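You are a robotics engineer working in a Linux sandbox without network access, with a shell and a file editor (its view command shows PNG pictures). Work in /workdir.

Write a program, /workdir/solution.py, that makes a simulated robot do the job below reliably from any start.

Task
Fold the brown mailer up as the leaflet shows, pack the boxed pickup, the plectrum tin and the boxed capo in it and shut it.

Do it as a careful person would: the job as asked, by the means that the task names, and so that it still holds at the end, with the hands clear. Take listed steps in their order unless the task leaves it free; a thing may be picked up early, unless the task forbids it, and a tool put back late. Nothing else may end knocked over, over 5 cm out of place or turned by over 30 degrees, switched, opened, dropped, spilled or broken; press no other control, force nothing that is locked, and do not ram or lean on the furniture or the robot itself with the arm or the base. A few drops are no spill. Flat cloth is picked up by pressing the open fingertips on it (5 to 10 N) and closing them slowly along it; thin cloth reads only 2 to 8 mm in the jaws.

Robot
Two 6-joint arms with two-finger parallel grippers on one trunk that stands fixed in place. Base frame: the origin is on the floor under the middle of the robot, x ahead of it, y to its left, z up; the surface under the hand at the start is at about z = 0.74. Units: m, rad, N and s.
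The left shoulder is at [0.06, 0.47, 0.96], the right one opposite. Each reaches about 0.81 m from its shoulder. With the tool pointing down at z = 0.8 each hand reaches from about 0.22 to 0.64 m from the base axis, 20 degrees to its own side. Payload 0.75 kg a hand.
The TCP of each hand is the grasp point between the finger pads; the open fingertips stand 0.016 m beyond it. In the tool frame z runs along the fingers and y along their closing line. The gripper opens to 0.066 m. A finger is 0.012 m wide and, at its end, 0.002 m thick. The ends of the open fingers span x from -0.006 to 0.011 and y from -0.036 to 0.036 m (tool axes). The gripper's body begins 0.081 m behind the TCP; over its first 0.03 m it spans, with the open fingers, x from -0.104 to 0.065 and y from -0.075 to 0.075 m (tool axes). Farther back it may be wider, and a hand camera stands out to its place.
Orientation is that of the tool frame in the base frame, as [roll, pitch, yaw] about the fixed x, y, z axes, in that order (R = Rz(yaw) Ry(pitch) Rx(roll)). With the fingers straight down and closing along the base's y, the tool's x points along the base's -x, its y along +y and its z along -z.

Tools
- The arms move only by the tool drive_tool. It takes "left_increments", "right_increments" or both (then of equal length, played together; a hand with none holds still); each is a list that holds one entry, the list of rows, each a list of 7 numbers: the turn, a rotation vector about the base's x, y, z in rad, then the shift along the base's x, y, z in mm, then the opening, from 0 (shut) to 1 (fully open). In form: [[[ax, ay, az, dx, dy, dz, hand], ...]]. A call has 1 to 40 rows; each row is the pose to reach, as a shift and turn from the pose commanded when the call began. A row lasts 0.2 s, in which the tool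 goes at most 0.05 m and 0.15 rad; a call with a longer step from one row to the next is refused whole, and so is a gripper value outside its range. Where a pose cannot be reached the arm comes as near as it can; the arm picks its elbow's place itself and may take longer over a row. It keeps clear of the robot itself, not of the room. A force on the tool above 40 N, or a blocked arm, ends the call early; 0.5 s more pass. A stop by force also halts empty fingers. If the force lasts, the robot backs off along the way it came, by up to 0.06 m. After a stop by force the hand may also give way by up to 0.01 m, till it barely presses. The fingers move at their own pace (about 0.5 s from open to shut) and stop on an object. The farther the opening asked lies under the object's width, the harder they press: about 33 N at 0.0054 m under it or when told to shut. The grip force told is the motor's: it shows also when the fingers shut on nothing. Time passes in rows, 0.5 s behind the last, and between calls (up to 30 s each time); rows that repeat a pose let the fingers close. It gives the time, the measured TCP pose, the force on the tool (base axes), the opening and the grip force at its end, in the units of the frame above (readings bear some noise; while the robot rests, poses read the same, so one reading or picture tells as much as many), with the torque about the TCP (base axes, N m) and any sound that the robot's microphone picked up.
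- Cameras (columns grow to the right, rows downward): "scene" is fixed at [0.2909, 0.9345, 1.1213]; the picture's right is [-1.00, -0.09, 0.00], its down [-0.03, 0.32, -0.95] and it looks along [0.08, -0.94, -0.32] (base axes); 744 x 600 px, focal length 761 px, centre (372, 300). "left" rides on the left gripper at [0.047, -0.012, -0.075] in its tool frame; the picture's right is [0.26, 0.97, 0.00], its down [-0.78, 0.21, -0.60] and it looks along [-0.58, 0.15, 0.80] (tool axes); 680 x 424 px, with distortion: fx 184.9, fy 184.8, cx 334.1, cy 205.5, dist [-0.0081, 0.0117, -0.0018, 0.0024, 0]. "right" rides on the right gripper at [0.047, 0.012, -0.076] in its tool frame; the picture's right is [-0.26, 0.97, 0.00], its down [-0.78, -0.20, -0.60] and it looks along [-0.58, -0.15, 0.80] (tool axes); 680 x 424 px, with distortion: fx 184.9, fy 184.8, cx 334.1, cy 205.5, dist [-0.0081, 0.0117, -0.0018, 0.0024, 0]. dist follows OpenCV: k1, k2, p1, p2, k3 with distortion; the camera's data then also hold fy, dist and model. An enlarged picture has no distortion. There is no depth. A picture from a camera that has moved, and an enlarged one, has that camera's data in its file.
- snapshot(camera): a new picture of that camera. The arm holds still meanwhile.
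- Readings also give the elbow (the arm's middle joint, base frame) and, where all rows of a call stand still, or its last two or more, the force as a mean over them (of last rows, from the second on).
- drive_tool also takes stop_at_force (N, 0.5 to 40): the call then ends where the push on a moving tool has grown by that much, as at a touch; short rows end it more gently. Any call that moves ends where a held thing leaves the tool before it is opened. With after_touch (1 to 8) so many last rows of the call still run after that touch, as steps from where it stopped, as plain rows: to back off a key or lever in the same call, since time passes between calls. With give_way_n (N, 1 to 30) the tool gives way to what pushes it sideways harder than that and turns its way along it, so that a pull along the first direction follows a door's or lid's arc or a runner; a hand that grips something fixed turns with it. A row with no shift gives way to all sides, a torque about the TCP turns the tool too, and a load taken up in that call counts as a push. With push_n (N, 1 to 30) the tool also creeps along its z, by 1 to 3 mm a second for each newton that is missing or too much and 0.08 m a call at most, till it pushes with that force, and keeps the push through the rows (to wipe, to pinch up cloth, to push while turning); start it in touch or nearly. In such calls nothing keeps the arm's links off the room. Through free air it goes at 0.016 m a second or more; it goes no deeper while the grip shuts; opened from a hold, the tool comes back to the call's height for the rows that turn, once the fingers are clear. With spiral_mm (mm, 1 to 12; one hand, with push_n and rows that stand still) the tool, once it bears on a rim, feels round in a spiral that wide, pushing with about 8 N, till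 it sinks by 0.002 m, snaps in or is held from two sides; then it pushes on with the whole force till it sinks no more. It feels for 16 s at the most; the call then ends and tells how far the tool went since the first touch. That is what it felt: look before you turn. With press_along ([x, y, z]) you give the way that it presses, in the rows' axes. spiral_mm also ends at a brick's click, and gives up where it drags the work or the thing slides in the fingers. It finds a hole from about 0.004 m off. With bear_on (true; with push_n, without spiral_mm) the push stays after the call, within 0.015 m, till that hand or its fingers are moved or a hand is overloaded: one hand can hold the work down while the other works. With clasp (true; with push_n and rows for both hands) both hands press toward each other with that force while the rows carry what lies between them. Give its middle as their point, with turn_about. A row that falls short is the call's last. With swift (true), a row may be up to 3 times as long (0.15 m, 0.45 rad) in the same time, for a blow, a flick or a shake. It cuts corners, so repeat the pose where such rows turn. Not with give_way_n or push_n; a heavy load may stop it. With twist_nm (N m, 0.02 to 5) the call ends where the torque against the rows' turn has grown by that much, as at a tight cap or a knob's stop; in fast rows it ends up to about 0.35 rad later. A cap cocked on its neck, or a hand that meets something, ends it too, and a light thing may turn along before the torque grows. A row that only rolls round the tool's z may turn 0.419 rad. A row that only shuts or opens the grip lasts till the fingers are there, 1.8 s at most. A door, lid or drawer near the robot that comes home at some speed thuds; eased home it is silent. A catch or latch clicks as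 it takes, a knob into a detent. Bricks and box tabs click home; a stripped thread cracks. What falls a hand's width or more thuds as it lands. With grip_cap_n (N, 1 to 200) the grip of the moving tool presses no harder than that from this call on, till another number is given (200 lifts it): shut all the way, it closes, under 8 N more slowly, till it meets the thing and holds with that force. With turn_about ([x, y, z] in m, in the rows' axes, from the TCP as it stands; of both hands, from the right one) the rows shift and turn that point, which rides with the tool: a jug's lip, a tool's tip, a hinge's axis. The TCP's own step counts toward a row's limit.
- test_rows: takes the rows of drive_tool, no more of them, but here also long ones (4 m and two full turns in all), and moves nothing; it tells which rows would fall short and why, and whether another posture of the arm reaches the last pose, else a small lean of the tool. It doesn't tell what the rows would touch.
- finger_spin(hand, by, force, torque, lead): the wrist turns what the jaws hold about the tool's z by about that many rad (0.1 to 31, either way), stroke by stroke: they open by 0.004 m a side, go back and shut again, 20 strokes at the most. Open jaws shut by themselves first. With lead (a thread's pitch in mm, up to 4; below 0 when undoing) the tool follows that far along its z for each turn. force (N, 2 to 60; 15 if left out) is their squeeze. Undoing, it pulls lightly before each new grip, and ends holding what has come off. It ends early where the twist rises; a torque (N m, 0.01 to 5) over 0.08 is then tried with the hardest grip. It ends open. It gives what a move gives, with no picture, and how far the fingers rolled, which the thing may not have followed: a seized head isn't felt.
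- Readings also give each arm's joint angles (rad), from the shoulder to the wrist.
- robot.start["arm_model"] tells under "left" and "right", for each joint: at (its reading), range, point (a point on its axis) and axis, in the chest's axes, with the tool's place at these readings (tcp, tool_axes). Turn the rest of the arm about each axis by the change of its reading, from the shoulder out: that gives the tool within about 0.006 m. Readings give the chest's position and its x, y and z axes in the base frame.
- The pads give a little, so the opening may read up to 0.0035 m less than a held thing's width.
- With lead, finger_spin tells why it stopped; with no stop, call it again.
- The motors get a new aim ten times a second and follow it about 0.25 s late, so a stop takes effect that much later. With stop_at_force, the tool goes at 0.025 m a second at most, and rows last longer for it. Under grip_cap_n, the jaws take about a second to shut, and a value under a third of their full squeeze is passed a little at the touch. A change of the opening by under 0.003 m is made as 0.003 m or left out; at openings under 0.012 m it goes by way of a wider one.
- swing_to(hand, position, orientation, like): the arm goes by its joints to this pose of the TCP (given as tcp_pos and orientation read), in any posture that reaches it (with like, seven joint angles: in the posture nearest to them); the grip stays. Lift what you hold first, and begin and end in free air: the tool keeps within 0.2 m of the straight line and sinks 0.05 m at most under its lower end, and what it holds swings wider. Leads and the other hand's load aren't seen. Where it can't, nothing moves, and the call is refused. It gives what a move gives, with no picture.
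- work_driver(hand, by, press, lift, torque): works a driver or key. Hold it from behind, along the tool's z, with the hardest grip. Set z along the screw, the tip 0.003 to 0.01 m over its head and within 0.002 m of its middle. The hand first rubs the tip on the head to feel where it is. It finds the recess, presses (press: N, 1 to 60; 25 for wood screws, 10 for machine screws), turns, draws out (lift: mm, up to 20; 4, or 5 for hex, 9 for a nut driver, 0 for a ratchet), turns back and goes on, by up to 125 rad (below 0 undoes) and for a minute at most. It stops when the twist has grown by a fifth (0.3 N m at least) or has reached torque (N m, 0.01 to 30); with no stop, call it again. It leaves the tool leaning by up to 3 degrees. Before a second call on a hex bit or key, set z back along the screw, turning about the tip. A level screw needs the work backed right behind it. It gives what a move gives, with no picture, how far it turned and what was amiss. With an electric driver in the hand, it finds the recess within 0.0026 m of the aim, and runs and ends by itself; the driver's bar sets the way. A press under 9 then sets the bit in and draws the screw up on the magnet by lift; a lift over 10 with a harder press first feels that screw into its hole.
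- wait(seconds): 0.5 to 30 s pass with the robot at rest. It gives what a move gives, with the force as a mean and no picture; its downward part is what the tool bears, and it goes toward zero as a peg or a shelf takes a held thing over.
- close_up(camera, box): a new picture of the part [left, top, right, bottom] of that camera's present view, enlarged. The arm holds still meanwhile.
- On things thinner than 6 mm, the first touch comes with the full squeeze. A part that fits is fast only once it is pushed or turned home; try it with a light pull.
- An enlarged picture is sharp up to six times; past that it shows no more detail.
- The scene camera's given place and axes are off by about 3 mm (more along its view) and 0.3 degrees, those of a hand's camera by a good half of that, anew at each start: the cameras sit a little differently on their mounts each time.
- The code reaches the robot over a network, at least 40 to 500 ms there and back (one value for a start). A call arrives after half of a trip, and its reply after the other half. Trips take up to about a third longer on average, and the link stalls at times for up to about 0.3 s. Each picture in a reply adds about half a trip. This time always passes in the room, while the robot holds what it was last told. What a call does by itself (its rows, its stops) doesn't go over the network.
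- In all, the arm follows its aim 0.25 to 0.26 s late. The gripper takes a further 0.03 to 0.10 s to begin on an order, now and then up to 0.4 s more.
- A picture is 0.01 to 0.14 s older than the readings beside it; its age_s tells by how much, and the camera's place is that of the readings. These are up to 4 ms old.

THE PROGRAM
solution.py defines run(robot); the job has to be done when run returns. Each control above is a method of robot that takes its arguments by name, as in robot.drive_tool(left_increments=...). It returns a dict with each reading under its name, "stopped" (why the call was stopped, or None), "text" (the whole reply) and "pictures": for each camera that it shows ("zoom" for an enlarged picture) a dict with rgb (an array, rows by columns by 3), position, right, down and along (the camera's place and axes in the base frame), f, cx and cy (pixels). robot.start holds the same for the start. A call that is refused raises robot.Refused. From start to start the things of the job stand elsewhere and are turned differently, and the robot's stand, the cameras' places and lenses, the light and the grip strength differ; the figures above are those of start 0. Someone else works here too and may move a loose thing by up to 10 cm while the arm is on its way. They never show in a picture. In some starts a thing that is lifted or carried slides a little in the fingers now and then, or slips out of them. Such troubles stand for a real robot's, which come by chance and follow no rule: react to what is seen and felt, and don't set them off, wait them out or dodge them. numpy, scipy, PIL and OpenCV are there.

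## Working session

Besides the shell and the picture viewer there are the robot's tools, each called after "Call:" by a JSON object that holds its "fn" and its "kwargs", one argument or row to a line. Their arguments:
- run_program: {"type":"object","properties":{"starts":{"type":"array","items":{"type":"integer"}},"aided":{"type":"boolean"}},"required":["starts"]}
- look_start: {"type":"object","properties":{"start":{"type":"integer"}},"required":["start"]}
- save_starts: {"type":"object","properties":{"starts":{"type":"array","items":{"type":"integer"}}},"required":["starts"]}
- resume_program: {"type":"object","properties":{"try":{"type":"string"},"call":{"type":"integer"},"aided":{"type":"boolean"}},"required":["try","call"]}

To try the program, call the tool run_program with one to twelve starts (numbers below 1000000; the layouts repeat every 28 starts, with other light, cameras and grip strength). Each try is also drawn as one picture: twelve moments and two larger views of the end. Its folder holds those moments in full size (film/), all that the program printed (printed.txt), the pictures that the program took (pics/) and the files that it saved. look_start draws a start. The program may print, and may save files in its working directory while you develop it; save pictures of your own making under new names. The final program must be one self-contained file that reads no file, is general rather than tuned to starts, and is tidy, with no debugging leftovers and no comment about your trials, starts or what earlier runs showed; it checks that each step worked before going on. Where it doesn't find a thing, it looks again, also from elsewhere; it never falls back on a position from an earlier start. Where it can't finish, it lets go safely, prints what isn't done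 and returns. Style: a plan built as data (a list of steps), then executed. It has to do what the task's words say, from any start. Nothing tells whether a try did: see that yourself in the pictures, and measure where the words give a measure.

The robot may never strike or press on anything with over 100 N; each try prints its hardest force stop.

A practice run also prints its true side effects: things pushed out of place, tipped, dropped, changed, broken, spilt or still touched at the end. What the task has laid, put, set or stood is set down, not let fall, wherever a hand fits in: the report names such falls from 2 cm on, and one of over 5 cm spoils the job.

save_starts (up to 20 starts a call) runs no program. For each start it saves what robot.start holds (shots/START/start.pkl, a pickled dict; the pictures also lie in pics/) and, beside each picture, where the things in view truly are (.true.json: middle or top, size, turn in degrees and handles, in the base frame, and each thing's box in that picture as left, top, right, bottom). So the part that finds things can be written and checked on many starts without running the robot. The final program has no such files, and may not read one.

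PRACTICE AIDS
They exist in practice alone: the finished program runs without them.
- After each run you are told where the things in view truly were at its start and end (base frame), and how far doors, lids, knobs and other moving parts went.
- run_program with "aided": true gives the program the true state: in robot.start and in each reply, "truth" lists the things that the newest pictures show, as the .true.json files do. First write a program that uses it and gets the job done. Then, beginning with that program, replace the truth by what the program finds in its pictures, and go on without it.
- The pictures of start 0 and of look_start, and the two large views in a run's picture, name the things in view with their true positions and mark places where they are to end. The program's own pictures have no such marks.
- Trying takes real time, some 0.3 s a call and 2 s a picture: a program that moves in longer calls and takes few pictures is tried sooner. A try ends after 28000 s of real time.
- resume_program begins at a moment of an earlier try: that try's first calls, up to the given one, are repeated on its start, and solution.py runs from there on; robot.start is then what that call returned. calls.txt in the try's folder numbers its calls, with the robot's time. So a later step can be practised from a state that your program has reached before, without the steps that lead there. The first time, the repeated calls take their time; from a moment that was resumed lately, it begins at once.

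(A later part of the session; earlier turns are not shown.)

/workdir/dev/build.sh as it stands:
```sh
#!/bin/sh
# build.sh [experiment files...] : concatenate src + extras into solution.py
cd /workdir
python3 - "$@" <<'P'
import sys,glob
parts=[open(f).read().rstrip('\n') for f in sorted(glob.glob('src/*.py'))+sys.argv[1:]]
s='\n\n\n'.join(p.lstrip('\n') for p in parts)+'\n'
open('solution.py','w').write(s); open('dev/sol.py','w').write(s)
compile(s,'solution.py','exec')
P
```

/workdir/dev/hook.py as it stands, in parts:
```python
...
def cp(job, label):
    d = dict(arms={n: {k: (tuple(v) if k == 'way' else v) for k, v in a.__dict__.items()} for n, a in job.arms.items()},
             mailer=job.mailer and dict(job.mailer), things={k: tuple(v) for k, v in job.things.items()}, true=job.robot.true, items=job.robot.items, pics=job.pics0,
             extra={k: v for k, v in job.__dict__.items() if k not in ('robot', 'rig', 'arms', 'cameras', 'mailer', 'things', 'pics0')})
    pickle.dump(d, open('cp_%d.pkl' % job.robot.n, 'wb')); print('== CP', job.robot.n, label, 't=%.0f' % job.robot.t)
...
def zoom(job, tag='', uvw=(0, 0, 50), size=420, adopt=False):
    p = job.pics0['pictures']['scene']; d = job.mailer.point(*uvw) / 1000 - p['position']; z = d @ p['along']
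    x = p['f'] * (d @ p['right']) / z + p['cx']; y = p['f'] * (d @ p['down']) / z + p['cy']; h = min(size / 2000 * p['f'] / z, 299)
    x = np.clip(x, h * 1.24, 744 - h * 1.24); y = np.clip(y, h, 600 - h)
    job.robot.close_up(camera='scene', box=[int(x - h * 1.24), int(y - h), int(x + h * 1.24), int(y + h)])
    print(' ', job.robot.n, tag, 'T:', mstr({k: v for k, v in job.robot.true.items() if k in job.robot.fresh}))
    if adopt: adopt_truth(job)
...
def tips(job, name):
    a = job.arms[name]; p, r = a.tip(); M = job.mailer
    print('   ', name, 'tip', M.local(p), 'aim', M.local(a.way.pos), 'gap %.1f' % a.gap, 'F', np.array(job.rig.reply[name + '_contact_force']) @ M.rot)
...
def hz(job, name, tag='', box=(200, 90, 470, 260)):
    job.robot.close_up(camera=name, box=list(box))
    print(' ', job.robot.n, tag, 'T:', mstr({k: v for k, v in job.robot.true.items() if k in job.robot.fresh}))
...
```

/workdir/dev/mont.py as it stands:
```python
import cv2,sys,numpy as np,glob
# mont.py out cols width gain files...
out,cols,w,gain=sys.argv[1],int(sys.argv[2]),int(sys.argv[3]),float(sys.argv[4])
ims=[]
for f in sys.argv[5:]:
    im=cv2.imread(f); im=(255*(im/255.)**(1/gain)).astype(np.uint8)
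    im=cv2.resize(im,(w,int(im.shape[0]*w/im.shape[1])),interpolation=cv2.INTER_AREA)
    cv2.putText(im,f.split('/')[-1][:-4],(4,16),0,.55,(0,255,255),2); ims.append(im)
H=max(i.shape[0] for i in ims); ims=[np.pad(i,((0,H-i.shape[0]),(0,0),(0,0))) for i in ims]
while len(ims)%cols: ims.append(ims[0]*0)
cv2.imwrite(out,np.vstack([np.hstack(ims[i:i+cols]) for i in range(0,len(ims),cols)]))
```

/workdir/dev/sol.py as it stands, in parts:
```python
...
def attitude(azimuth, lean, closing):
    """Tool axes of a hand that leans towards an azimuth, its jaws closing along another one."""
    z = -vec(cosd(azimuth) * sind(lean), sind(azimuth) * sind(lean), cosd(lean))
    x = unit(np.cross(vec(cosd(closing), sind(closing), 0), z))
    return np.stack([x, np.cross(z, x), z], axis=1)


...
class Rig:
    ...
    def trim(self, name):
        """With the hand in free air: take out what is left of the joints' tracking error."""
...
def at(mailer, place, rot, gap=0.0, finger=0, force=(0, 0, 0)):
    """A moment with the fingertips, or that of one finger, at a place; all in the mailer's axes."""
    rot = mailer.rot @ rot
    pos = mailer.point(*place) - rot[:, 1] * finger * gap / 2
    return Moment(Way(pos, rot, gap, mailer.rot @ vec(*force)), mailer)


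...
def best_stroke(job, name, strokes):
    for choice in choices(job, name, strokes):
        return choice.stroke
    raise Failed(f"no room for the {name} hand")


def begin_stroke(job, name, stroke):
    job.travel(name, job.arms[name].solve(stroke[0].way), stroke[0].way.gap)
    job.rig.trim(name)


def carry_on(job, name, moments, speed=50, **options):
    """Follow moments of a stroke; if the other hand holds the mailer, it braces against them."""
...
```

Call:
{"fn": "run_program", "kwargs": {
  "starts": [30,0,4,10,19,27],
  "aided": true
}}

```text
start 30: the program ran to its end; ended at 127 s after 60 calls; force stops 1, the hardest at 44 N; side effects: wj box front is still touched; wj box left side is still touched; wj box left roll is still touched; picture: runs/040_start30/film.png
truly, at the start (base frame, m): brown mailer middle [0.307, 0.152, 0.741], turned -79.0 degrees; boxed pickup middle [0.437, -0.263, 0.758], turned -101.0 degrees; brown mailer inside top [0.311, 0.153, 0.743], turned -79.0 degrees; plectrum tin middle [0.358, -0.243, 0.756], turned -110.0 degrees; boxed capo middle [0.282, -0.224, 0.756], turned -99.0 degrees; order board middle [0.362, -0.244, 0.744], turned -104.0 degrees; brown mailer right inner wall middle [0.345, -0.055, 0.741], turned to 0.0 degrees (shut 90.0, open 0.0); brown mailer right wall top middle [0.338, -0.018, 0.741], turned to 0.0 degrees (shut 90.0, open 0.0); brown mailer right outer wall middle [0.331, 0.021, 0.741], turned to 0.0 degrees (shut 90.0, open 0.0); brown mailer right front ear middle [0.235, 0.014, 0.741], turned to -0.0 degrees (shut 90.0, open 0.0); brown mailer front wall middle [0.212, 0.135, 0.741], turned to 0.0 degrees (shut 90.0, open 0.0); brown mailer right back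 ear middle [0.423, 0.049, 0.741], turned to 0.0 degrees (shut 90.0, open 0.0); brown mailer back wall middle [0.402, 0.17, 0.741], turned to -0.0 degrees (shut 90.0, open 0.0); brown mailer left front ear middle [0.19, 0.255, 0.741], turned to -0.0 degrees (shut 90.0, open 0.0); brown mailer left outer wall middle [0.282, 0.284, 0.741], turned to 0.0 degrees (shut 90.0, open 0.0); brown mailer left back ear middle [0.378, 0.29, 0.741], turned to 0.0 degrees (shut 90.0, open 0.0)
truly, at the end (base frame, m): brown mailer middle [0.307, 0.154, 0.742], turned -79.0 degrees; boxed pickup middle [0.437, -0.263, 0.758], turned -101.0 degrees; brown mailer inside top [0.311, 0.155, 0.743], turned -79.0 degrees; plectrum tin middle [0.358, -0.243, 0.756], turned -110.0 degrees; boxed capo middle [0.282, -0.224, 0.756], turned -99.0 degrees; brown mailer right front ear middle [0.235, 0.016, 0.742], turned to 0.0 degrees (shut 90.0, open 0.0); brown mailer left wall top middle [0.275, 0.324, 0.742], turned to 0.8 degrees (shut 90.0, open 0.0); brown mailer left outer wall middle [0.283, 0.286, 0.742], turned to -0.0 degrees (shut 90.0, open 0.0); brown mailer left front ear middle [0.191, 0.257, 0.746], turned to 9.4 degrees (shut 90.0, open 0.0); brown mailer left inner wall middle [0.268, 0.361, 0.742], turned to 0.0 degrees (shut 90.0, open 0.0); brown mailer front wall middle [0.212, 0.136, 0.742], turned to 0.0 degrees (shut 90.0, open 0.0); brown mailer right outer wall middle [0.332, 0.022, 0.742], turned to 0.0 degrees (shut 90.0, open 0.0); brown mailer right wall top middle [0.339, -0.016, 0.742], turned to -0.0 degrees (shut 90.0, open 0.0); brown mailer left back ear middle [0.379, 0.292, 0.742], turned to 0.0 degrees (shut 90.0, open 0.0); brown mailer right inner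 wall middle [0.346, -0.054, 0.742], turned to -0.0 degrees (shut 90.0, open 0.0); brown mailer right back ear middle [0.423, 0.051, 0.742], turned to 0.0 degrees (shut 90.0, open 0.0)
truly, parts that move: brown mailer right inner wall turns from 90 (shut) to 0 (open) degrees: 0 at the start, 0 to 0 on the way, -0 at the end; brown mailer right wall top turns from 90 (shut) to 0 (open) degrees: 0 at the start, 0 to 0 on the way, -0 at the end; brown mailer right outer wall turns from 90 (shut) to 0 (open) degrees: 0 at the start, 0 to 0 on the way, 0 at the end; brown mailer right front ear turns from 90 (shut) to 0 (open) degrees: -0 at the start, -0 to -0 on the way, 0 at the end; brown mailer front wall turns from 90 (shut) to 0 (open) degrees: 0 at the start, 0 to 0 on the way, 0 at the end; brown mailer right back ear turns from 90 (shut) to 0 (open) degrees: 0 at the start, 0 to 0 on the way, 0 at the end; brown mailer back wall turns from 90 (shut) to 0 (open) degrees: -0 at the start, -0 to -0 on the way, -0 at the end; brown mailer left front ear turns from 90 (shut) to 0 (open) degrees: -0 at the start, -0 to 9.4 on the way, 9.4 at the end
                                                      ~~~~~~~~~~~~^^^^^^^^^^
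  File "solution.py", line 876, in begin_stroke
    job.travel(name, job.arms[name].solve(stroke[0].way), stroke[0].way.gap)
    ~~~~~~~~~~^^^^^^^^^^^^^^^^^^^^^^^^^^^^^^^^^^^^^^^^^^^^^^^^^^^^^^^^^^^^^^
  File "solution.py", line 729, in travel
    self.rig.play({name: arm.jointwise(route, gap)}, rest)
    ~~~~~~~~~~~~~^^^^^^^^^^^^^^^^^^^^^^^^^^^^^^^^^^^^^^^^^
  File "solution.py", line 255, in play
    raise Failed(self.reply["stopped"])
<run_path>.Failed: stopped in row 6 (left hand): the force on the tool passed its limit at 44 N (the readings are from after the stop); the commanded pose is now the measured one

start 0: the program ran to its end; ended at 274 s after 73 calls; force stops 0; side effects: wj box front is still touched; picture: runs/040_start0/film.png
truly, at the start (base frame, m): brown mailer middle [0.319, 0.145, 0.741], turned -97.0 degrees; boxed pickup middle [0.397, -0.166, 0.758], turned -70.0 degrees; brown mailer inside top [0.323, 0.144, 0.743], turned -97.0 degrees; plectrum tin middle [0.319, -0.19, 0.756], turned -79.0 degrees; boxed capo middle [0.244, -0.212, 0.756], turned -68.0 degrees; brown mailer right outer wall middle [0.302, 0.012, 0.741], turned to 0.0 degrees (shut 90.0, open 0.0); brown mailer right front ear middle [0.208, 0.035, 0.741], turned to -0.0 degrees (shut 90.0, open 0.0); brown mailer right wall top middle [0.297, -0.027, 0.741], turned to 0.0 degrees (shut 90.0, open 0.0); brown mailer front wall middle [0.223, 0.157, 0.741], turned to 0.0 degrees (shut 90.0, open 0.0); order board middle [0.322, -0.189, 0.744], turned -73.0 degrees; brown mailer right back ear middle [0.398, 0.011, 0.741], turned to 0.0 degrees (shut 90.0, open 0.0); brown mailer right inner wall middle [0.292, -0.065, 0.741], turned to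 0.0 degrees (shut 90.0, open 0.0); brown mailer back wall middle [0.415, 0.133, 0.741], turned to -0.0 degrees (shut 90.0, open 0.0); brown mailer left front ear middle [0.239, 0.278, 0.741], turned to -0.0 degrees (shut 90.0, open 0.0); brown mailer left outer wall middle [0.335, 0.278, 0.741], turned to 0.0 degrees (shut 90.0, open 0.0); brown mailer right lid wing middle [0.496, 0.008, 0.741], turned to 0.0 degrees (shut 90.0, open 0.0)
truly, at the end (base frame, m): brown mailer middle [0.321, 0.143, 0.742], turned -98.0 degrees; boxed pickup middle [0.397, -0.166, 0.758], turned -70.0 degrees; brown mailer inside top [0.325, 0.143, 0.743], turned -98.0 degrees; plectrum tin middle [0.319, -0.19, 0.756], turned -79.0 degrees; boxed capo middle [0.244, -0.212, 0.756], turned -68.0 degrees; brown mailer right front ear middle [0.208, 0.036, 0.742], turned to 0.0 degrees (shut 90.0, open 0.0); brown mailer left front ear middle [0.239, 0.244, 0.768], turned to 103.8 degrees (shut 90.0, open 0.0); brown mailer front wall middle [0.225, 0.157, 0.741], turned to 0.0 degrees (shut 90.0, open 0.0); brown mailer right outer wall middle [0.302, 0.011, 0.742], turned to 0.0 degrees (shut 90.0, open 0.0); brown mailer right wall top middle [0.296, -0.028, 0.742], turned to -0.0 degrees (shut 90.0, open 0.0); brown mailer left outer wall middle [0.34, 0.276, 0.742], turned to 0.0 degrees (shut 90.0, open 0.0); brown mailer left wall top middle [0.345, 0.314, 0.742], turned to -0.0 degrees (shut 90.0, open 0.0); brown mailer right inner wall middle [0.291, -0.066, 0.742], turned to -0.0 degrees (shut 90.0, open 0.0); brown mailer left inner wall middle [0.351, 0.352, 0.742], turned to -0.0 degrees (shut 90.0, open 0.0); brown mailer right back ear middle [0.398, 0.008, 0.742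], turned to -0.0 degrees (shut 90.0, open 0.0); brown mailer back wall middle [0.417, 0.13, 0.742], turned to -0.0 degrees (shut 90.0, open 0.0)
truly, parts that move: brown mailer right outer wall turns from 90 (shut) to 0 (open) degrees: 0 at the start, 0 to 0 on the way, 0 at the end; brown mailer right front ear turns from 90 (shut) to 0 (open) degrees: -0 at the start, -0 to -0 on the way, 0 at the end; brown mailer right wall top turns from 90 (shut) to 0 (open) degrees: 0 at the start, 0 to 0 on the way, -0 at the end; brown mailer front wall turns from 90 (shut) to 0 (open) degrees: 0 at the start, 0 to 0 on the way, 0 at the end; brown mailer right back ear turns from 90 (shut) to 0 (open) degrees: 0 at the start, 0 to 0 on the way, -0 at the end; brown mailer right inner wall turns from 90 (shut) to 0 (open) degrees: 0 at the start, 0 to 0 on the way, -0 at the end; brown mailer back wall turns from 90 (shut) to 0 (open) degrees: -0 at the start, -0 to -0 on the way, -0 at the end; brown mailer left front ear turns from 90 (shut) to 0 (open) degrees: -0 at the start, -0 to 172 on the way, 103.8 at the end
== CP 39 surveyed t=95
lift 39; rel 16; peak 90; rest 44; peak 172; rest 89; peak 172; rest 104; peak 172; rest 104; 
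Traceback (most recent call last):
  File "solution.py", line 1078, in run
    try: experiment(job)
         ~~~~~~~~~~^^^^^
  File "solution.py", line 1182, in experiment
    st=best_stroke(job,N,[go+back]); begin_stroke(job,N,st)
  File "solution.py", line 872, in best_stroke
    raise Failed(f"no room for the {name} hand")
<run_path>.Failed: no room for the left hand

start 4: the program ran to its end; ended at 278 s after 73 calls; force stops 0; side effects: wj box front is still touched; picture: runs/040_start4/film.png
truly, at the start (base frame, m): brown mailer middle [0.324, 0.123, 0.741], turned -124.0 degrees; boxed pickup middle [0.44, -0.233, 0.758], turned -86.0 degrees; brown mailer inside top [0.327, 0.121, 0.743], turned -124.0 degrees; plectrum tin middle [0.358, -0.234, 0.756], turned -95.0 degrees; boxed capo middle [0.28, -0.235, 0.756], turned -84.0 degrees; brown mailer back wall middle [0.404, 0.068, 0.741], turned to -0.0 degrees (shut 90.0, open 0.0); brown mailer right outer wall middle [0.248, 0.012, 0.741], turned to 0.0 degrees (shut 90.0, open 0.0); brown mailer front wall middle [0.244, 0.178, 0.741], turned to 0.0 degrees (shut 90.0, open 0.0); brown mailer right back ear middle [0.334, -0.032, 0.741], turned to 0.0 degrees (shut 90.0, open 0.0); brown mailer left outer wall middle [0.399, 0.234, 0.741], turned to 0.0 degrees (shut 90.0, open 0.0); brown mailer left back ear middle [0.472, 0.171, 0.741], turned to 0.0 degrees (shut 90.0, open 0.0); brown mailer right wall top middle [0.226, -0.02, 0.741], turned to 0.0 degrees (shut 90.0, open 0.0); brown mailer right front ear middle [0.176, 0.076, 0.741], turned to -0.0 degrees (shut 90.0, open 0.0); brown mailer lid middle [0.483, 0.015, 0.741], turned to -0.0 degrees (shut 90.0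, open 0.0); order board middle [0.362, -0.234, 0.744], turned -89.0 degrees; brown mailer left front ear middle [0.314, 0.278, 0.741], turned to -0.0 degrees (shut 90.0, open 0.0)
truly, at the end (base frame, m): brown mailer middle [0.322, 0.108, 0.742], turned -123.0 degrees; boxed pickup middle [0.44, -0.233, 0.758], turned -86.0 degrees; brown mailer inside top [0.326, 0.106, 0.743], turned -123.0 degrees; plectrum tin middle [0.358, -0.234, 0.756], turned -95.0 degrees; brown mailer front wall middle [0.241, 0.161, 0.741], turned to 0.0 degrees (shut 90.0, open 0.0); brown mailer left front ear middle [0.29, 0.234, 0.768], turned to 103.8 degrees (shut 90.0, open 0.0); brown mailer right front ear middle [0.175, 0.057, 0.742], turned to 0.1 degrees (shut 90.0, open 0.0); brown mailer right outer wall middle [0.249, -0.004, 0.742], turned to 0.0 degrees (shut 90.0, open 0.0); brown mailer left outer wall middle [0.395, 0.22, 0.742], turned to 0.0 degrees (shut 90.0, open 0.0); brown mailer right wall top middle [0.228, -0.037, 0.742], turned to -0.0 degrees (shut 90.0, open 0.0); brown mailer left wall top middle [0.417, 0.253, 0.742], turned to -0.0 degrees (shut 90.0, open 0.0); brown mailer back wall middle [0.404, 0.055, 0.742], turned to -0.0 degrees (shut 90.0, open 0.0); brown mailer right inner wall middle [0.207, -0.069, 0.742], turned to -0.0 degrees (shut 90.0, open 0.0); brown mailer left inner wall middle [0.437, 0.285, 0.742], turned to 0.0 degrees (shut 90.0, open 0.0); brown mailer right back ear middle [0.336, -0.047, 0.742], turned to 0.0 degrees (shut 90.0, open 0.0); brown mailer left back ear middle [0.469, 0.158, 0.742], turned to 0.0 degrees (shut 90.0, open 0.0)
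truly, parts that move: brown mailer back wall turns from 90 (shut) to 0 (open) degrees: -0 at the start, -0 to -0 on the way, -0 at the end; brown mailer right outer wall turns from 90 (shut) to 0 (open) degrees: 0 at the start, 0 to 0 on the way, 0 at the end; brown mailer front wall turns from 90 (shut) to 0 (open) degrees: 0 at the start, 0 to 0 on the way, 0 at the end; brown mailer right back ear turns from 90 (shut) to 0 (open) degrees: 0 at the start, 0 to 0 on the way, 0 at the end; brown mailer left outer wall turns from 90 (shut) to 0 (open) degrees: 0 at the start, 0 to 0 on the way, 0 at the end; brown mailer left back ear turns from 90 (shut) to 0 (open) degrees: 0 at the start, 0 to 0 on the way, 0 at the end; brown mailer right wall top turns from 90 (shut) to 0 (open) degrees: 0 at the start, 0 to 0 on the way, -0 at the end; brown mailer right front ear turns from 90 (shut) to 0 (open) degrees: -0 at the start, -0 to 0.1 on the way, 0.1 at the end
== CP 38 surveyed t=90
lift 11; rel 11; peak 93; rest 47; peak 172; rest 90; peak 172; rest 104; peak 172; rest 104; 
Traceback (most recent call last):
  File "solution.py", line 1078, in run
    try: experiment(job)
         ~~~~~~~~~~^^^^^
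  File "solution.py", line 1182, in experiment
    st=best_stroke(job,N,[go+back]); begin_stroke(job,N,st)
  File "solution.py", line 872, in best_stroke
    raise Failed(f"no room for the {name} hand")
<run_path>.Failed: no room for the left hand

start 10: the program ran to its end; ended at 113 s after 47 calls; force stops 1, the hardest at 54 N; side effects: wj box front is still touched; picture: runs/040_start10/film.png
truly, at the start (base frame, m): brown mailer middle [0.348, 0.236, 0.741], turned -86.0 degrees; boxed pickup middle [0.349, -0.113, 0.758], turned 63.0 degrees; brown mailer inside top [0.352, 0.236, 0.743], turned -86.0 degrees; plectrum tin middle [0.42, -0.154, 0.756], turned 54.0 degrees; boxed capo middle [0.487, -0.193, 0.756], turned 65.0 degrees; brown mailer front wall middle [0.251, 0.23, 0.741], turned to 0.0 degrees (shut 90.0, open 0.0); brown mailer back wall middle [0.445, 0.242, 0.741], turned to -0.0 degrees (shut 90.0, open 0.0); brown mailer right inner wall middle [0.361, 0.025, 0.741], turned to 0.0 degrees (shut 90.0, open 0.0); brown mailer left outer wall middle [0.34, 0.369, 0.741], turned to 0.0 degrees (shut 90.0, open 0.0); brown mailer right outer wall middle [0.356, 0.102, 0.741], turned to 0.0 degrees (shut 90.0, open 0.0); brown mailer left front ear middle [0.245, 0.352, 0.741], turned to -0.0 degrees (shut 90.0, open 0.0); order board middle [0.416, -0.152, 0.744], turned 60.0 degrees; brown mailer left back ear middle [0.436, 0.364, 0.741], turned to 0.0 degrees (shut 90.0, open 0.0); brown mailer right front ear middle [0.26, 0.107, 0.741], turned to -0.0 degrees (shut 90.0, open 0.0); brown mailer right wall top middle [0.359, 0.063, 0.741], turned to 0.0 degrees (shut 90.0, open 0.0); brown mailer right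 back ear middle [0.451, 0.119, 0.741], turned to 0.0 degrees (shut 90.0, open 0.0)
truly, at the end (base frame, m): brown mailer middle [0.347, 0.236, 0.742], turned -86.0 degrees; boxed pickup middle [0.349, -0.113, 0.758], turned 63.0 degrees; brown mailer inside top [0.351, 0.236, 0.743], turned -86.0 degrees; plectrum tin middle [0.42, -0.154, 0.756], turned 54.0 degrees; boxed capo middle [0.487, -0.193, 0.756], turned 65.0 degrees; brown mailer left front ear middle [0.244, 0.352, 0.742], turned to 0.0 degrees (shut 90.0, open 0.0); brown mailer right front ear middle [0.259, 0.107, 0.742], turned to 0.0 degrees (shut 90.0, open 0.0); brown mailer front wall middle [0.25, 0.23, 0.741], turned to 0.0 degrees (shut 90.0, open 0.0); brown mailer left outer wall middle [0.339, 0.369, 0.742], turned to 0.0 degrees (shut 90.0, open 0.0); brown mailer right outer wall middle [0.355, 0.102, 0.742], turned to 0.0 degrees (shut 90.0, open 0.0); brown mailer left wall top middle [0.336, 0.408, 0.742], turned to 0.0 degrees (shut 90.0, open 0.0); brown mailer left inner wall middle [0.334, 0.446, 0.742], turned to 0.0 degrees (shut 90.0, open 0.0); brown mailer right wall top middle [0.357, 0.063, 0.742], turned to -0.0 degrees (shut 90.0, open 0.0); brown mailer right inner wall middle [0.36, 0.025, 0.742], turned to -0.0 degrees (shut 90.0, open 0.0); brown mailer right back ear middle [0.45, 0.119, 0.742], turned to 0.0 degrees (shut 90.0, open 0.0); brown mailer left back ear middle [0.435, 0.364, 0.742], turned to 0.0 degrees (shut 90.0, open 0.0)
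truly, parts that move: brown mailer front wall turns from 90 (shut) to 0 (open) degrees: 0 at the start, 0 to 0 on the way, 0 at the end; brown mailer back wall turns from 90 (shut) to 0 (open) degrees: -0 at the start, -0 to -0 on the way, -0 at the end; brown mailer right inner wall turns from 90 (shut) to 0 (open) degrees: 0 at the start, 0 to 0 on the way, -0 at the end; brown mailer left outer wall turns from 90 (shut) to 0 (open) degrees: 0 at the start, 0 to 0 on the way, 0 at the end; brown mailer right outer wall turns from 90 (shut) to 0 (open) degrees: 0 at the start, 0 to 0 on the way, 0 at the end; brown mailer left front ear turns from 90 (shut) to 0 (open) degrees: -0 at the start, -0 to -0 on the way, 0 at the end; brown mailer left back ear turns from 90 (shut) to 0 (open) degrees: 0 at the start, 0 to 0 on the way, 0 at the end; brown mailer right front ear turns from 90 (shut) to 0 (open) degrees: -0 at the start, -0 to -0 on the way, 0 at the end
, line 1169, in experiment
    take_hold(job,hold); begin_stroke(job,N,work.stroke); carry_on(job,N,work.stroke[1:8],40); show('lift'); carry_on(job,N,work.stroke[8:12],40)
                                                                                                             ~~~~~~~~^^^^^^^^^^^^^^^^^^^^^^^^^^^^
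  File "solution.py", line 890, in carry_on
    job.rig.play(stations, **options)
    ~~~~~~~~~~~~^^^^^^^^^^^^^^^^^^^^^
  File "solution.py", line 255, in play
    raise Failed(self.reply["stopped"])
<run_path>.Failed: stopped in row 4 (left hand): the force on the tool passed its limit at 54 N (the readings are from after the stop); the commanded pose is now the measured one

start 19: the program ran to its end; ended at 132 s after 47 calls; force stops 0; side effects: wj box front is still touched; picture: runs/040_start19/film.png
truly, at the start (base frame, m): brown mailer middle [0.404, 0.171, 0.741], turned -62.0 degrees; boxed pickup middle [0.506, -0.213, 0.758], turned -98.0 degrees; brown mailer inside top [0.408, 0.173, 0.743], turned -62.0 degrees; plectrum tin middle [0.426, -0.198, 0.756], turned -107.0 degrees; boxed capo middle [0.349, -0.184, 0.756], turned -96.0 degrees; order board middle [0.43, -0.199, 0.744], turned -101.0 degrees; brown mailer front wall middle [0.319, 0.126, 0.741], turned to 0.0 degrees (shut 90.0, open 0.0); brown mailer right front ear middle [0.377, 0.018, 0.741], turned to -0.0 degrees (shut 90.0, open 0.0); brown mailer right inner wall middle [0.503, -0.016, 0.741], turned to 0.0 degrees (shut 90.0, open 0.0); brown mailer left front ear middle [0.263, 0.234, 0.741], turned to -0.0 degrees (shut 90.0, open 0.0); brown mailer right wall top middle [0.485, 0.018, 0.741], turned to 0.0 degrees (shut 90.0, open 0.0); brown mailer right outer wall middle [0.467, 0.052, 0.741], turned to 0.0 degrees (shut 90.0, open 0.0); brown mailer left outer wall middle [0.342, 0.289, 0.741], turned to 0.0 degrees (shut 90.0, open 0.0); brown mailer left wall top middle [0.324, 0.324, 0.741], turned to 0.0 degrees (shut 90.0, open 0.0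); brown mailer back wall middle [0.49, 0.216, 0.741], turned to -0.0 degrees (shut 90.0, open 0.0); brown mailer right back ear middle [0.546, 0.107, 0.741], turned to 0.0 degrees (shut 90.0, open 0.0)
truly, at the end (base frame, m): brown mailer middle [0.405, 0.172, 0.742], turned -62.0 degrees; boxed pickup middle [0.506, -0.213, 0.758], turned -98.0 degrees; brown mailer inside top [0.408, 0.174, 0.743], turned -62.0 degrees; plectrum tin middle [0.426, -0.198, 0.756], turned -107.0 degrees; brown mailer left front ear middle [0.263, 0.235, 0.742], turned to 0.3 degrees (shut 90.0, open 0.0); brown mailer right front ear middle [0.378, 0.019, 0.742], turned to 0.0 degrees (shut 90.0, open 0.0); brown mailer front wall middle [0.319, 0.127, 0.741], turned to 0.0 degrees (shut 90.0, open 0.0); brown mailer left wall top middle [0.324, 0.325, 0.742], turned to 0.0 degrees (shut 90.0, open 0.0); brown mailer left outer wall middle [0.342, 0.29, 0.742], turned to -0.0 degrees (shut 90.0, open 0.0); brown mailer left inner wall middle [0.306, 0.358, 0.742], turned to 0.0 degrees (shut 90.0, open 0.0); brown mailer right outer wall middle [0.468, 0.054, 0.742], turned to 0.0 degrees (shut 90.0, open 0.0); brown mailer right wall top middle [0.486, 0.019, 0.742], turned to -0.0 degrees (shut 90.0, open 0.0); brown mailer right inner wall middle [0.504, -0.015, 0.742], turned to -0.0 degrees (shut 90.0, open 0.0); brown mailer left back ear middle [0.432, 0.325, 0.742], turned to 0.0 degrees (shut 90.0, open 0.0); brown mailer right back ear middle [0.547, 0.108, 0.742], turned to 0.0 degrees (shut 90.0, open 0.0); brown mailer back wall middle [0.491, 0.217, 0.742], turned to -0.0 degrees (shut 90.0, open 0.0)
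truly, parts that move: brown mailer front wall turns from 90 (shut) to 0 (open) degrees: 0 at the start, 0 to 0 on the way, 0 at the end; brown mailer right front ear turns from 90 (shut) to 0 (open) degrees: -0 at the start, -0 to -0 on the way, 0 at the end; brown mailer right inner wall turns from 90 (shut) to 0 (open) degrees: 0 at the start, 0 to 0 on the way, -0 at the end; brown mailer left front ear turns from 90 (shut) to 0 (open) degrees: -0 at the start, -0 to 0.3 on the way, 0.3 at the end; brown mailer right wall top turns from 90 (shut) to 0 (open) degrees: 0 at the start, 0 to 0 on the way, -0 at the end; brown mailer right outer wall turns from 90 (shut) to 0 (open) degrees: 0 at the start, 0 to 0 on the way, 0 at the end; brown mailer left outer wall turns from 90 (shut) to 0 (open) degrees: 0 at the start, 0 to 0 on the way, -0 at the end; brown mailer left wall top turns from 90 (shut) to 0 (open) degrees: 0 at the start, 0 to 0 on the way, 0 at the end
== CP 39 surveyed t=107
lift -0; rel 0;

start 27: the program ran to its end; ended at 147 s after 49 calls; force stops 0; side effects: wj box front is still touched; picture: runs/040_start27/film.png
truly, at the start (base frame, m): brown mailer middle [0.38, 0.251, 0.741], turned -80.0 degrees; boxed pickup middle [0.434, -0.161, 0.758], turned -100.0 degrees; brown mailer inside top [0.384, 0.252, 0.743], turned -80.0 degrees; plectrum tin middle [0.354, -0.143, 0.756], turned -109.0 degrees; boxed capo middle [0.278, -0.126, 0.756], turned -98.0 degrees; order board middle [0.358, -0.144, 0.744], turned -103.0 degrees; brown mailer front wall middle [0.285, 0.234, 0.741], turned to 0.0 degrees (shut 90.0, open 0.0); brown mailer right outer wall middle [0.403, 0.119, 0.741], turned to 0.0 degrees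 (shut 90.0, open 0.0); brown mailer right front ear middle [0.307, 0.114, 0.741], turned to -0.0 degrees (shut 90.0, open 0.0); brown mailer back wall middle [0.476, 0.268, 0.741], turned to -0.0 degrees (shut 90.0, open 0.0); brown mailer right wall top middle [0.41, 0.081, 0.741], turned to 0.0 degrees (shut 90.0, open 0.0); brown mailer left front ear middle [0.265, 0.355, 0.741], turned to -0.0 degrees (shut 90.0, open 0.0); brown mailer left outer wall middle [0.357, 0.383, 0.741], turned to 0.0 degrees (shut 90.0, open 0.0); brown mailer right back ear middle [0.495, 0.147, 0.741], turned to 0.0 degrees (shut 90.0, open 0.0); brown mailer right inner wall middle [0.416, 0.043, 0.741], turned to 0.0 degrees (shut 90.0, open 0.0); brown mailer left back ear middle [0.453, 0.388, 0.741], turned to 0.0 degrees (shut 90.0, open 0.0)
truly, at the end (base frame, m): brown mailer middle [0.379, 0.25, 0.742], turned -80.0 degrees; boxed pickup middle [0.434, -0.161, 0.758], turned -100.0 degrees; brown mailer inside top [0.383, 0.25, 0.743], turned -80.0 degrees; boxed capo middle [0.278, -0.126, 0.756], turned -98.0 degrees; brown mailer right front ear middle [0.306, 0.112, 0.742], turned to 0.0 degrees (shut 90.0, open 0.0); brown mailer left front ear middle [0.264, 0.354, 0.742], turned to 0.9 degrees (shut 90.0, open 0.0); brown mailer front wall middle [0.284, 0.233, 0.741], turned to 0.0 degrees (shut 90.0, open 0.0); brown mailer left outer wall middle [0.356, 0.382, 0.742], turned to 0.0 degrees (shut 90.0, open 0.0); brown mailer right outer wall middle [0.403, 0.118, 0.742], turned to 0.0 degrees (shut 90.0, open 0.0); brown mailer left wall top middle [0.35, 0.42, 0.742], turned to 0.0 degrees (shut 90.0, open 0.0); brown mailer left inner wall middle [0.343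, 0.457, 0.742], turned to 0.0 degrees (shut 90.0, open 0.0); brown mailer right wall top middle [0.409, 0.079, 0.742], turned to -0.0 degrees (shut 90.0, open 0.0); brown mailer right inner wall middle [0.416, 0.042, 0.742], turned to -0.0 degrees (shut 90.0, open 0.0); brown mailer right back ear middle [0.495, 0.145, 0.742], turned to 0.0 degrees (shut 90.0, open 0.0); brown mailer left back ear middle [0.453, 0.387, 0.742], turned to 0.0 degrees (shut 90.0, open 0.0); brown mailer back wall middle [0.475, 0.266, 0.742], turned to -0.0 degrees (shut 90.0, open 0.0)
truly, parts that move: brown mailer front wall turns from 90 (shut) to 0 (open) degrees: 0 at the start, 0 to 0 on the way, 0 at the end; brown mailer right outer wall turns from 90 (shut) to 0 (open) degrees: 0 at the start, 0 to 0 on the way, 0 at the end; brown mailer right front ear turns from 90 (shut) to 0 (open) degrees: -0 at the start, -0 to -0 on the way, 0 at the end; brown mailer back wall turns from 90 (shut) to 0 (open) degrees: -0 at the start, -0 to -0 on the way, -0 at the end; brown mailer right wall top turns from 90 (shut) to 0 (open) degrees: 0 at the start, 0 to 0 on the way, -0 at the end; brown mailer left front ear turns from 90 (shut) to 0 (open) degrees: -0 at the start, -0 to 0.9 on the way, 0.9 at the end; brown mailer left outer wall turns from 90 (shut) to 0 (open) degrees: 0 at the start, 0 to 0 on the way, 0 at the end; brown mailer right back ear turns from 90 (shut) to 0 (open) degrees: 0 at the start, 0 to 0 on the way, 0 at the end
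== CP 40 surveyed t=122
lift 1; rel 1;
```

```bash
cd /workdir
ls runs/040_start19 runs/040_start19/pics runs/040_start19/film | head -70 | tr '\n' ' '; tail -n 8 runs/040_start19/calls.txt | cut -c1-300; python3 dev/mont.py /tmp/m.png 2 680 1 $(ls runs/040_start19/pics/*left.png | tail -2) $(ls runs/040_start27/pics/*left.png | tail -2)
```

```text
runs/040_start19: calls.txt cp_39.pkl film film.png pics printed.txt solution.py  runs/040_start19/film: 00_0s.png 01_16s.png 02_26s.png 03_40s.png 04_48s.png 05_61s.png 06_70s.png 07_91s.png 08_98s.png 09_115s.png 10_124s.png 11_132s.png  runs/040_start19/pics: 000_left.json 000_left.png 000_right.json 000_right.png 000_scene.json 000_scene.png 005_left.json 005_left.png 007_left.json 007_left.png 010_left.json 010_left.png 012_left.json 012_left.png 015_left.json 015_left.png 018_left.json 018_left.png 021_left.json 021_left.png 023_left.json 023_left.png 026_left.json 026_left.png 031_right.json 031_right.png 033_right.json 033_right.png 036_right.json 036_right.png 038_right.json 038_right.png 042_right.json 042_right.png 045_right.json 045_right.png 047_right.json 047_right.png 050_right.json 050_right.png 060_left.json 060_left.png 063_left.json 063_left.png 40 115.4 s drive_tool
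41 116.7 s drive_tool
42 119.5 s drive_tool
43 124.3 s drive_tool
44 127.7 s drive_tool
45 128.0 s snapshot
46 131.0 s drive_tool
47 131.3 s snapshot
```

View /tmp/m.png

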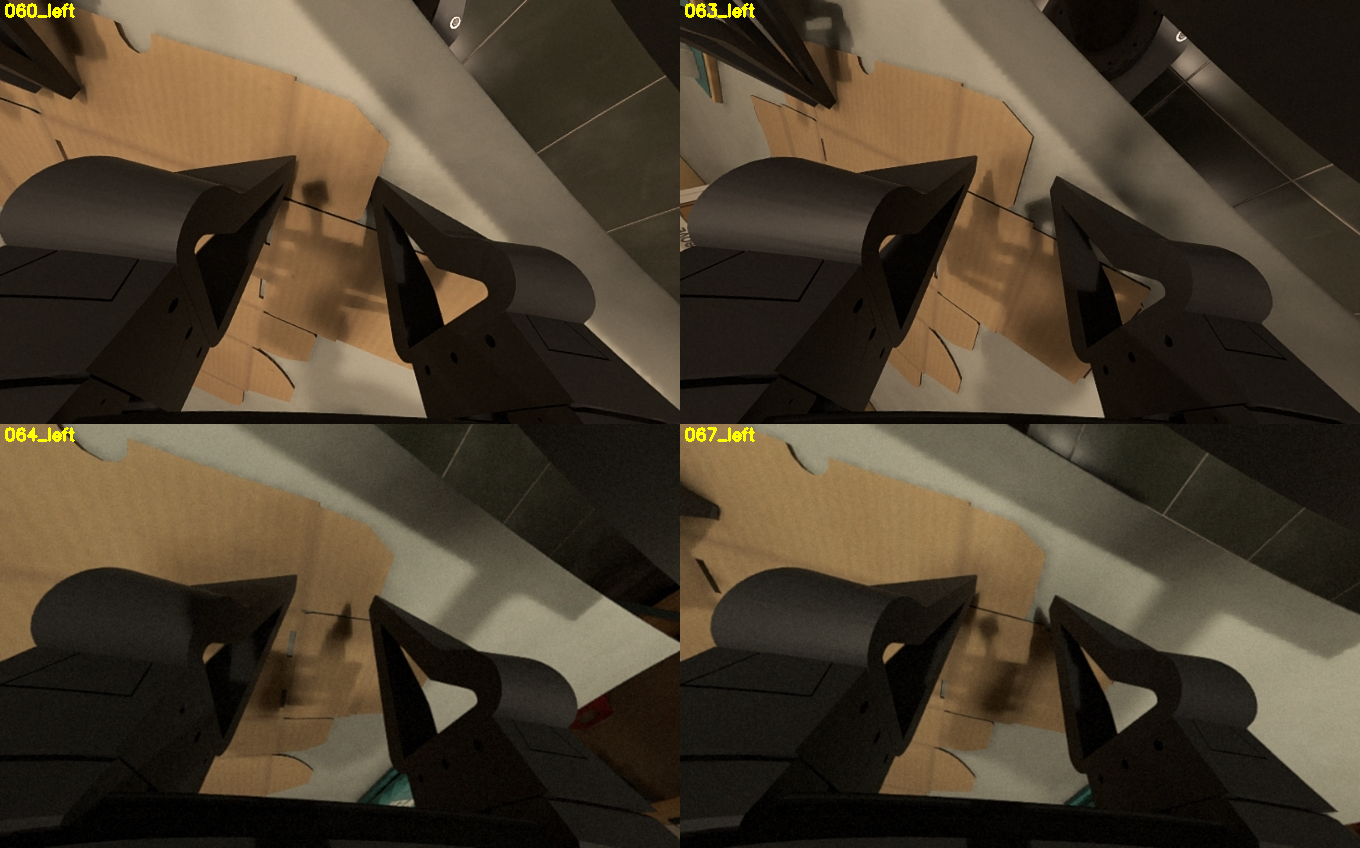

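```bash
cd /workdir; cp dev/x.py dev/x_ear2.py; cat > dev/x.py <<'E'
RESUME = ('011_start2',39)
def experiment(job):
    m=job.mailer; N='right'; a=job.arms[N]
    rot=attitude(90,3,0)
    def mo(v,w,gap,press=0): return at(m,(33,v,w),rot,gap,0,(0,0,-press))
    st=best_stroke(job,N,[[mo(-260,30,38),mo(-260,0,38),mo(-260,0,38,5),mo(-245,0,38,5),mo(-245,0,0,5),mo(-245,40,0),mo(-240,80,0)]])
    begin_stroke(job,N,st)
    for k in st[1:]:
        carry_on(job,N,[k],30,rest=3); tips(job,N); hz(job,N)
    zoom(job,'lifted',size=600); print(job.rig.reply['text'])
    cp(job,'tab')
E
sh dev/build.sh dev/hook.py dev/x.py
```

```text
(no output)
```

Call:
{"fn": "resume_program", "kwargs": {
  "try": "011_start2",
  "call": 39,
  "aided": true
}}

```text
start 2: the program ran to its end; ended at 112 s after 15 calls; force stops 0; side effects: none; picture: runs/041_start2/film.png
truly, at the start (base frame, m): brown mailer middle [0.307, 0.152, 0.741], turned -79.0 degrees; boxed pickup middle [0.437, -0.263, 0.758], turned -101.0 degrees; brown mailer inside top [0.311, 0.153, 0.743], turned -79.0 degrees; plectrum tin middle [0.358, -0.243, 0.756], turned -110.0 degrees; boxed capo middle [0.282, -0.224, 0.756], turned -99.0 degrees; brown mailer back wall middle [0.402, 0.17, 0.741], turned to -0.0 degrees (shut 90.0, open 0.0); brown mailer right outer wall middle [0.331, 0.021, 0.741], turned to 0.0 degrees (shut 90.0, open 0.0); brown mailer right back ear middle [0.423, 0.049, 0.741], turned to 0.0 degrees (shut 90.0, open 0.0); brown mailer right wall top middle [0.338, -0.018, 0.741], turned to 0.0 degrees (shut 90.0, open 0.0); brown mailer front wall middle [0.212, 0.135, 0.741], turned to 0.0 degrees (shut 90.0, open 0.0); brown mailer right front ear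 middle [0.235, 0.014, 0.741], turned to -0.0 degrees (shut 90.0, open 0.0); brown mailer right inner wall middle [0.345, -0.055, 0.741], turned to 0.0 degrees (shut 90.0, open 0.0); brown mailer lid middle [0.496, 0.188, 0.741], turned to -0.0 degrees (shut 90.0, open 0.0); brown mailer right lid wing middle [0.517, 0.076, 0.741], turned to 0.0 degrees (shut 90.0, open 0.0); brown mailer left outer wall middle [0.282, 0.284, 0.741], turned to 0.0 degrees (shut 90.0, open 0.0); brown mailer left back ear middle [0.378, 0.29, 0.741], turned to 0.0 degrees (shut 90.0, open 0.0)
truly, at the end (base frame, m): brown mailer middle [0.305, 0.156, 0.742], turned -80.0 degrees; boxed pickup middle [0.437, -0.263, 0.758], turned -101.0 degrees; brown mailer inside top [0.309, 0.156, 0.743], turned -80.0 degrees; plectrum tin middle [0.358, -0.243, 0.756], turned -110.0 degrees; boxed capo middle [0.282, -0.224, 0.756], turned -99.0 degrees; brown mailer right inner wall middle [0.342, -0.052, 0.742], turned to 0.0 degrees (shut 90.0, open 0.0); brown mailer right wall top middle [0.335, -0.014, 0.742], turned to 0.0 degrees (shut 90.0, open 0.0); brown mailer right outer wall middle [0.329, 0.024, 0.742], turned to 0.3 degrees (shut 90.0, open 0.0); brown mailer right back ear middle [0.421, 0.052, 0.742], turned to 0.0 degrees (shut 90.0, open 0.0); order board middle [0.362, -0.244, 0.744], turned -104.0 degrees; brown mailer right front ear middle [0.232, 0.018, 0.742], turned to 0.0 degrees (shut 90.0, open 0.0); brown mailer right lid wing middle [0.515, 0.077, 0.742], turned to 0.0 degrees (shut 90.0, open 0.0); brown mailer back wall middle [0.401, 0.173, 0.742], turned to -0.0 degrees (shut 90.0, open 0.0); brown mailer front wall middle [0.21, 0.139, 0.741], turned to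 0.0 degrees (shut 90.0, open 0.0); brown mailer lid middle [0.495, 0.189, 0.741], turned to 0.0 degrees (shut 90.0, open 0.0); brown mailer tuck flap middle [0.585, 0.205, 0.741], turned to 0.0 degrees (shut 90.0, open 0.0)
truly, parts that move: brown mailer back wall turns from 90 (shut) to 0 (open) degrees: -0 at the start, -0 to -0 on the way, -0 at the end; brown mailer right outer wall turns from 90 (shut) to 0 (open) degrees: 0 at the start, 0 to 0.3 on the way, 0.3 at the end; brown mailer right back ear turns from 90 (shut) to 0 (open) degrees: 0 at the start, 0 to 0 on the way, 0 at the end; brown mailer right wall top turns from 90 (shut) to 0 (open) degrees: 0 at the start, 0 to 0 on the way, 0 at the end; brown mailer front wall turns from 90 (shut) to 0 (open) degrees: 0 at the start, 0 to 0 on the way, 0 at the end; brown mailer right front ear turns from 90 (shut) to 0 (open) degrees: -0 at the start, -0 to -0 on the way, 0 at the end; brown mailer right inner wall turns from 90 (shut) to 0 (open) degrees: 0 at the start, 0 to 0 on the way, 0 at the end; brown mailer lid turns from 90 (shut) to 0 (open) degrees: -0 at the start, -0 to -0 on the way, 0 at the end
    right tip [  33.  -261.9    1. ] aim [  33. -260.    0.] gap 38.2 F [1.1 1.2 2.6]
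  43  T: x=307 y=152 yaw=11
    right tip [  32.8 -262.    -0.7] aim [  33. -260.    0.] gap 38.2 F [4.4 2.3 8.7]
  45  T: x=307 y=152 yaw=11
    right tip [  36.6 -259.    -0.3] aim [  33. -245.    0.] gap 37.4 F [-12.1 -13.8  11.5]
  47  T: x=307 y=152 yaw=11
    right tip [  39.3 -257.2   -1.2] aim [  33. -245.    0.] gap 0.0 F [-7.2 -8.4  6.9]
  49  T: x=307 y=152 yaw=11
    right tip [  32.9 -246.7   41.2] aim [  33. -245.   40.] gap 0.0 F [ 3.5  2.  -6.4]
  51  T: x=305 y=156 yaw=10
    right tip [  32.9 -243.1   78.7] aim [  33. -240.   80.] gap 0.0 F [-0.   0.3 -6.1]
  53  T: x=305 y=156 yaw=10
  54 lifted T: x=305 y=156 yaw=10
time_s: 111.5
left_tcp_pos: [0.3261, 0.469, 1.2345]
left_orientation: [-3.136, 0.255, -3.136]
left_contact_force: [0.7, -0.5, 0.9]
left_mean force: [0.61, -0.21, 0.36]
left_torque: [0.01, 0.0, 0.02]
left_finger_gap: 0.0659
left_finger_force: 0.1
left_joint angles: [0.002, -0.312, 0.0, 1.304, 0.003, 1.895, 0.005]
left_elbow: [0.0249, 0.47, 1.2638]
right_tcp_pos: [0.3814, -0.0783, 0.835]
right_orientation: [3.131, -0.044, -1.403]
right_contact_force: [-0.1, 0.3, -6.1]
right_mean force: [0.37, 0.11, -6.03]
right_torque: [0.15, -0.21, 0.04]
right_finger_gap: 0.0
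right_finger_force: 24.7
right_joint angles: [0.894, 0.695, 0.0, 1.278, -0.028, 1.204, -0.834]
right_elbow: [0.2089, -0.2849, 1.1521]
right joints allow a turn about the tool's z of: [3.84, -2.094]
chest position: [0.0, 0.0, 0.96]
chest axes: [[1.0, 0.0, 0.0], [0.0, 1.0, 0.0], [0.0, 0.0, 1.0]]
== CP 54 tab t=112
```

```bash
cd /workdir; cat > dev/x.py <<'E'
RESUME = ('011_start2',39)
def experiment(job):
    m=job.mailer; N='right'; a=job.arms[N]
    rot=attitude(90,3,0)
    def mo(v,w,gap,press=0): return at(m,(33,v,w),rot,gap,0,(0,0,-press))
    V=-249.5
    st=best_stroke(job,N,[[mo(V,30,38),mo(V,8,38),mo(V,0,38,3),mo(V,0,0,3),mo(V,40,0),mo(V+5,80,0)]])
    begin_stroke(job,N,st)
    for i,k in enumerate(st[1:]):
        carry_on(job,N,[k],30,rest=3)
        if i==0: job.rig.trim(N)
        tips(job,N); hz(job,N)
    zoom(job,'lifted',size=600)
    cp(job,'tab')
E
sh dev/build.sh dev/hook.py dev/x.py
```

```text
(no output)
```

Call:
{"fn": "resume_program", "kwargs": {
  "try": "011_start2",
  "call": 39,
  "aided": true
}}

```text
start 2: the program ran to its end; ended at 110 s after 14 calls; force stops 0; side effects: none; picture: runs/042_start2/film.png
truly, at the start (base frame, m): brown mailer middle [0.307, 0.152, 0.741], turned -79.0 degrees; boxed pickup middle [0.437, -0.263, 0.758], turned -101.0 degrees; brown mailer inside top [0.311, 0.153, 0.743], turned -79.0 degrees; plectrum tin middle [0.358, -0.243, 0.756], turned -110.0 degrees; boxed capo middle [0.282, -0.224, 0.756], turned -99.0 degrees; brown mailer back wall middle [0.402, 0.17, 0.741], turned to -0.0 degrees (shut 90.0, open 0.0); brown mailer right outer wall middle [0.331, 0.021, 0.741], turned to 0.0 degrees (shut 90.0, open 0.0); brown mailer right back ear middle [0.423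, 0.049, 0.741], turned to 0.0 degrees (shut 90.0, open 0.0); brown mailer right wall top middle [0.338, -0.018, 0.741], turned to 0.0 degrees (shut 90.0, open 0.0); brown mailer front wall middle [0.212, 0.135, 0.741], turned to 0.0 degrees (shut 90.0, open 0.0); brown mailer right front ear middle [0.235, 0.014, 0.741], turned to -0.0 degrees (shut 90.0, open 0.0); brown mailer right inner wall middle [0.345, -0.055, 0.741], turned to 0.0 degrees (shut 90.0, open 0.0); brown mailer lid middle [0.496, 0.188, 0.741], turned to -0.0 degrees (shut 90.0, open 0.0); brown mailer right lid wing middle [0.517, 0.076, 0.741], turned to 0.0 degrees (shut 90.0, open 0.0); brown mailer left outer wall middle [0.282, 0.284, 0.741], turned to 0.0 degrees (shut 90.0, open 0.0); brown mailer left back ear middle [0.378, 0.29, 0.741], turned to 0.0 degrees (shut 90.0, open 0.0)
truly, at the end (base frame, m): brown mailer middle [0.306, 0.155, 0.742], turned -79.0 degrees; boxed pickup middle [0.437, -0.263, 0.758], turned -101.0 degrees; brown mailer inside top [0.31, 0.155, 0.743], turned -79.0 degrees; plectrum tin middle [0.358, -0.243, 0.756], turned -110.0 degrees; boxed capo middle [0.282, -0.224, 0.756], turned -99.0 degrees; brown mailer right inner wall middle [0.345, -0.053, 0.742], turned to -0.0 degrees (shut 90.0, open 0.0); brown mailer right wall top middle [0.338, -0.015, 0.742], turned to 0.0 degrees (shut 90.0, open 0.0); brown mailer right outer wall middle [0.331, 0.023, 0.742], turned to 0.0 degrees (shut 90.0, open 0.0); brown mailer right back ear middle [0.423, 0.052, 0.742], turned to 0.0 degrees (shut 90.0, open 0.0); order board middle [0.362, -0.244, 0.744], turned -104.0 degrees; brown mailer right front ear middle [0.235, 0.017, 0.742], turned to 0.0 degrees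 (shut 90.0, open 0.0); brown mailer right lid wing middle [0.517, 0.078, 0.742], turned to 0.0 degrees (shut 90.0, open 0.0); brown mailer back wall middle [0.402, 0.172, 0.742], turned to -0.0 degrees (shut 90.0, open 0.0); brown mailer front wall middle [0.211, 0.137, 0.741], turned to 0.0 degrees (shut 90.0, open 0.0); brown mailer lid middle [0.496, 0.19, 0.741], turned to 0.0 degrees (shut 90.0, open 0.0); brown mailer tuck flap middle [0.586, 0.207, 0.741], turned to 0.0 degrees (shut 90.0, open 0.0)
truly, parts that move: brown mailer back wall turns from 90 (shut) to 0 (open) degrees: -0 at the start, -0 to -0 on the way, -0 at the end; brown mailer right outer wall turns from 90 (shut) to 0 (open) degrees: 0 at the start, 0 to 0 on the way, 0 at the end; brown mailer right back ear turns from 90 (shut) to 0 (open) degrees: 0 at the start, 0 to 0 on the way, 0 at the end; brown mailer right wall top turns from 90 (shut) to 0 (open) degrees: 0 at the start, 0 to 0 on the way, 0 at the end; brown mailer front wall turns from 90 (shut) to 0 (open) degrees: 0 at the start, 0 to 0 on the way, 0 at the end; brown mailer right front ear turns from 90 (shut) to 0 (open) degrees: -0 at the start, -0 to -0 on the way, 0 at the end; brown mailer right inner wall turns from 90 (shut) to 0 (open) degrees: 0 at the start, 0 to 0 on the way, -0 at the end; brown mailer lid turns from 90 (shut) to 0 (open) degrees: -0 at the start, -0 to -0 on the way, 0 at the end
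    right tip [  34.  -249.     8.9] aim [  33.  -249.5    8. ] gap 38.2 F [1.9 1.6 3.1]
  44  T: x=307 y=152 yaw=11
    right tip [  32.4 -251.6   -1.2] aim [  33.  -249.5    0. ] gap 37.8 F [0.6 0.8 7.7]
  46  T: x=307 y=152 yaw=11
    right tip [  34.  -252.    -0.7] aim [  33.  -249.5    0. ] gap 0.0 F [-3.8 -3.8  7.6]
  48  T: x=306 y=155 yaw=11
    right tip [  34.3 -252.3   39.9] aim [  33.  -249.5   40. ] gap 0.0 F [ 1.7  0.6 -6. ]
  50  T: x=306 y=155 yaw=11
    right tip [  33.5 -247.7   78.1] aim [  33.  -244.5   80. ] gap 0.0 F [-0.2  0.6 -5.9]
  52  T: x=306 y=155 yaw=11
  53 lifted T: x=306 y=155 yaw=11
== CP 53 tab t=110
```

```bash
cd /workdir; python3 dev/mont.py /tmp/m.png 3 450 1 $(ls runs/042_start2/pics/*zoom*.png | tail -6)
```

```text
(no output)
```

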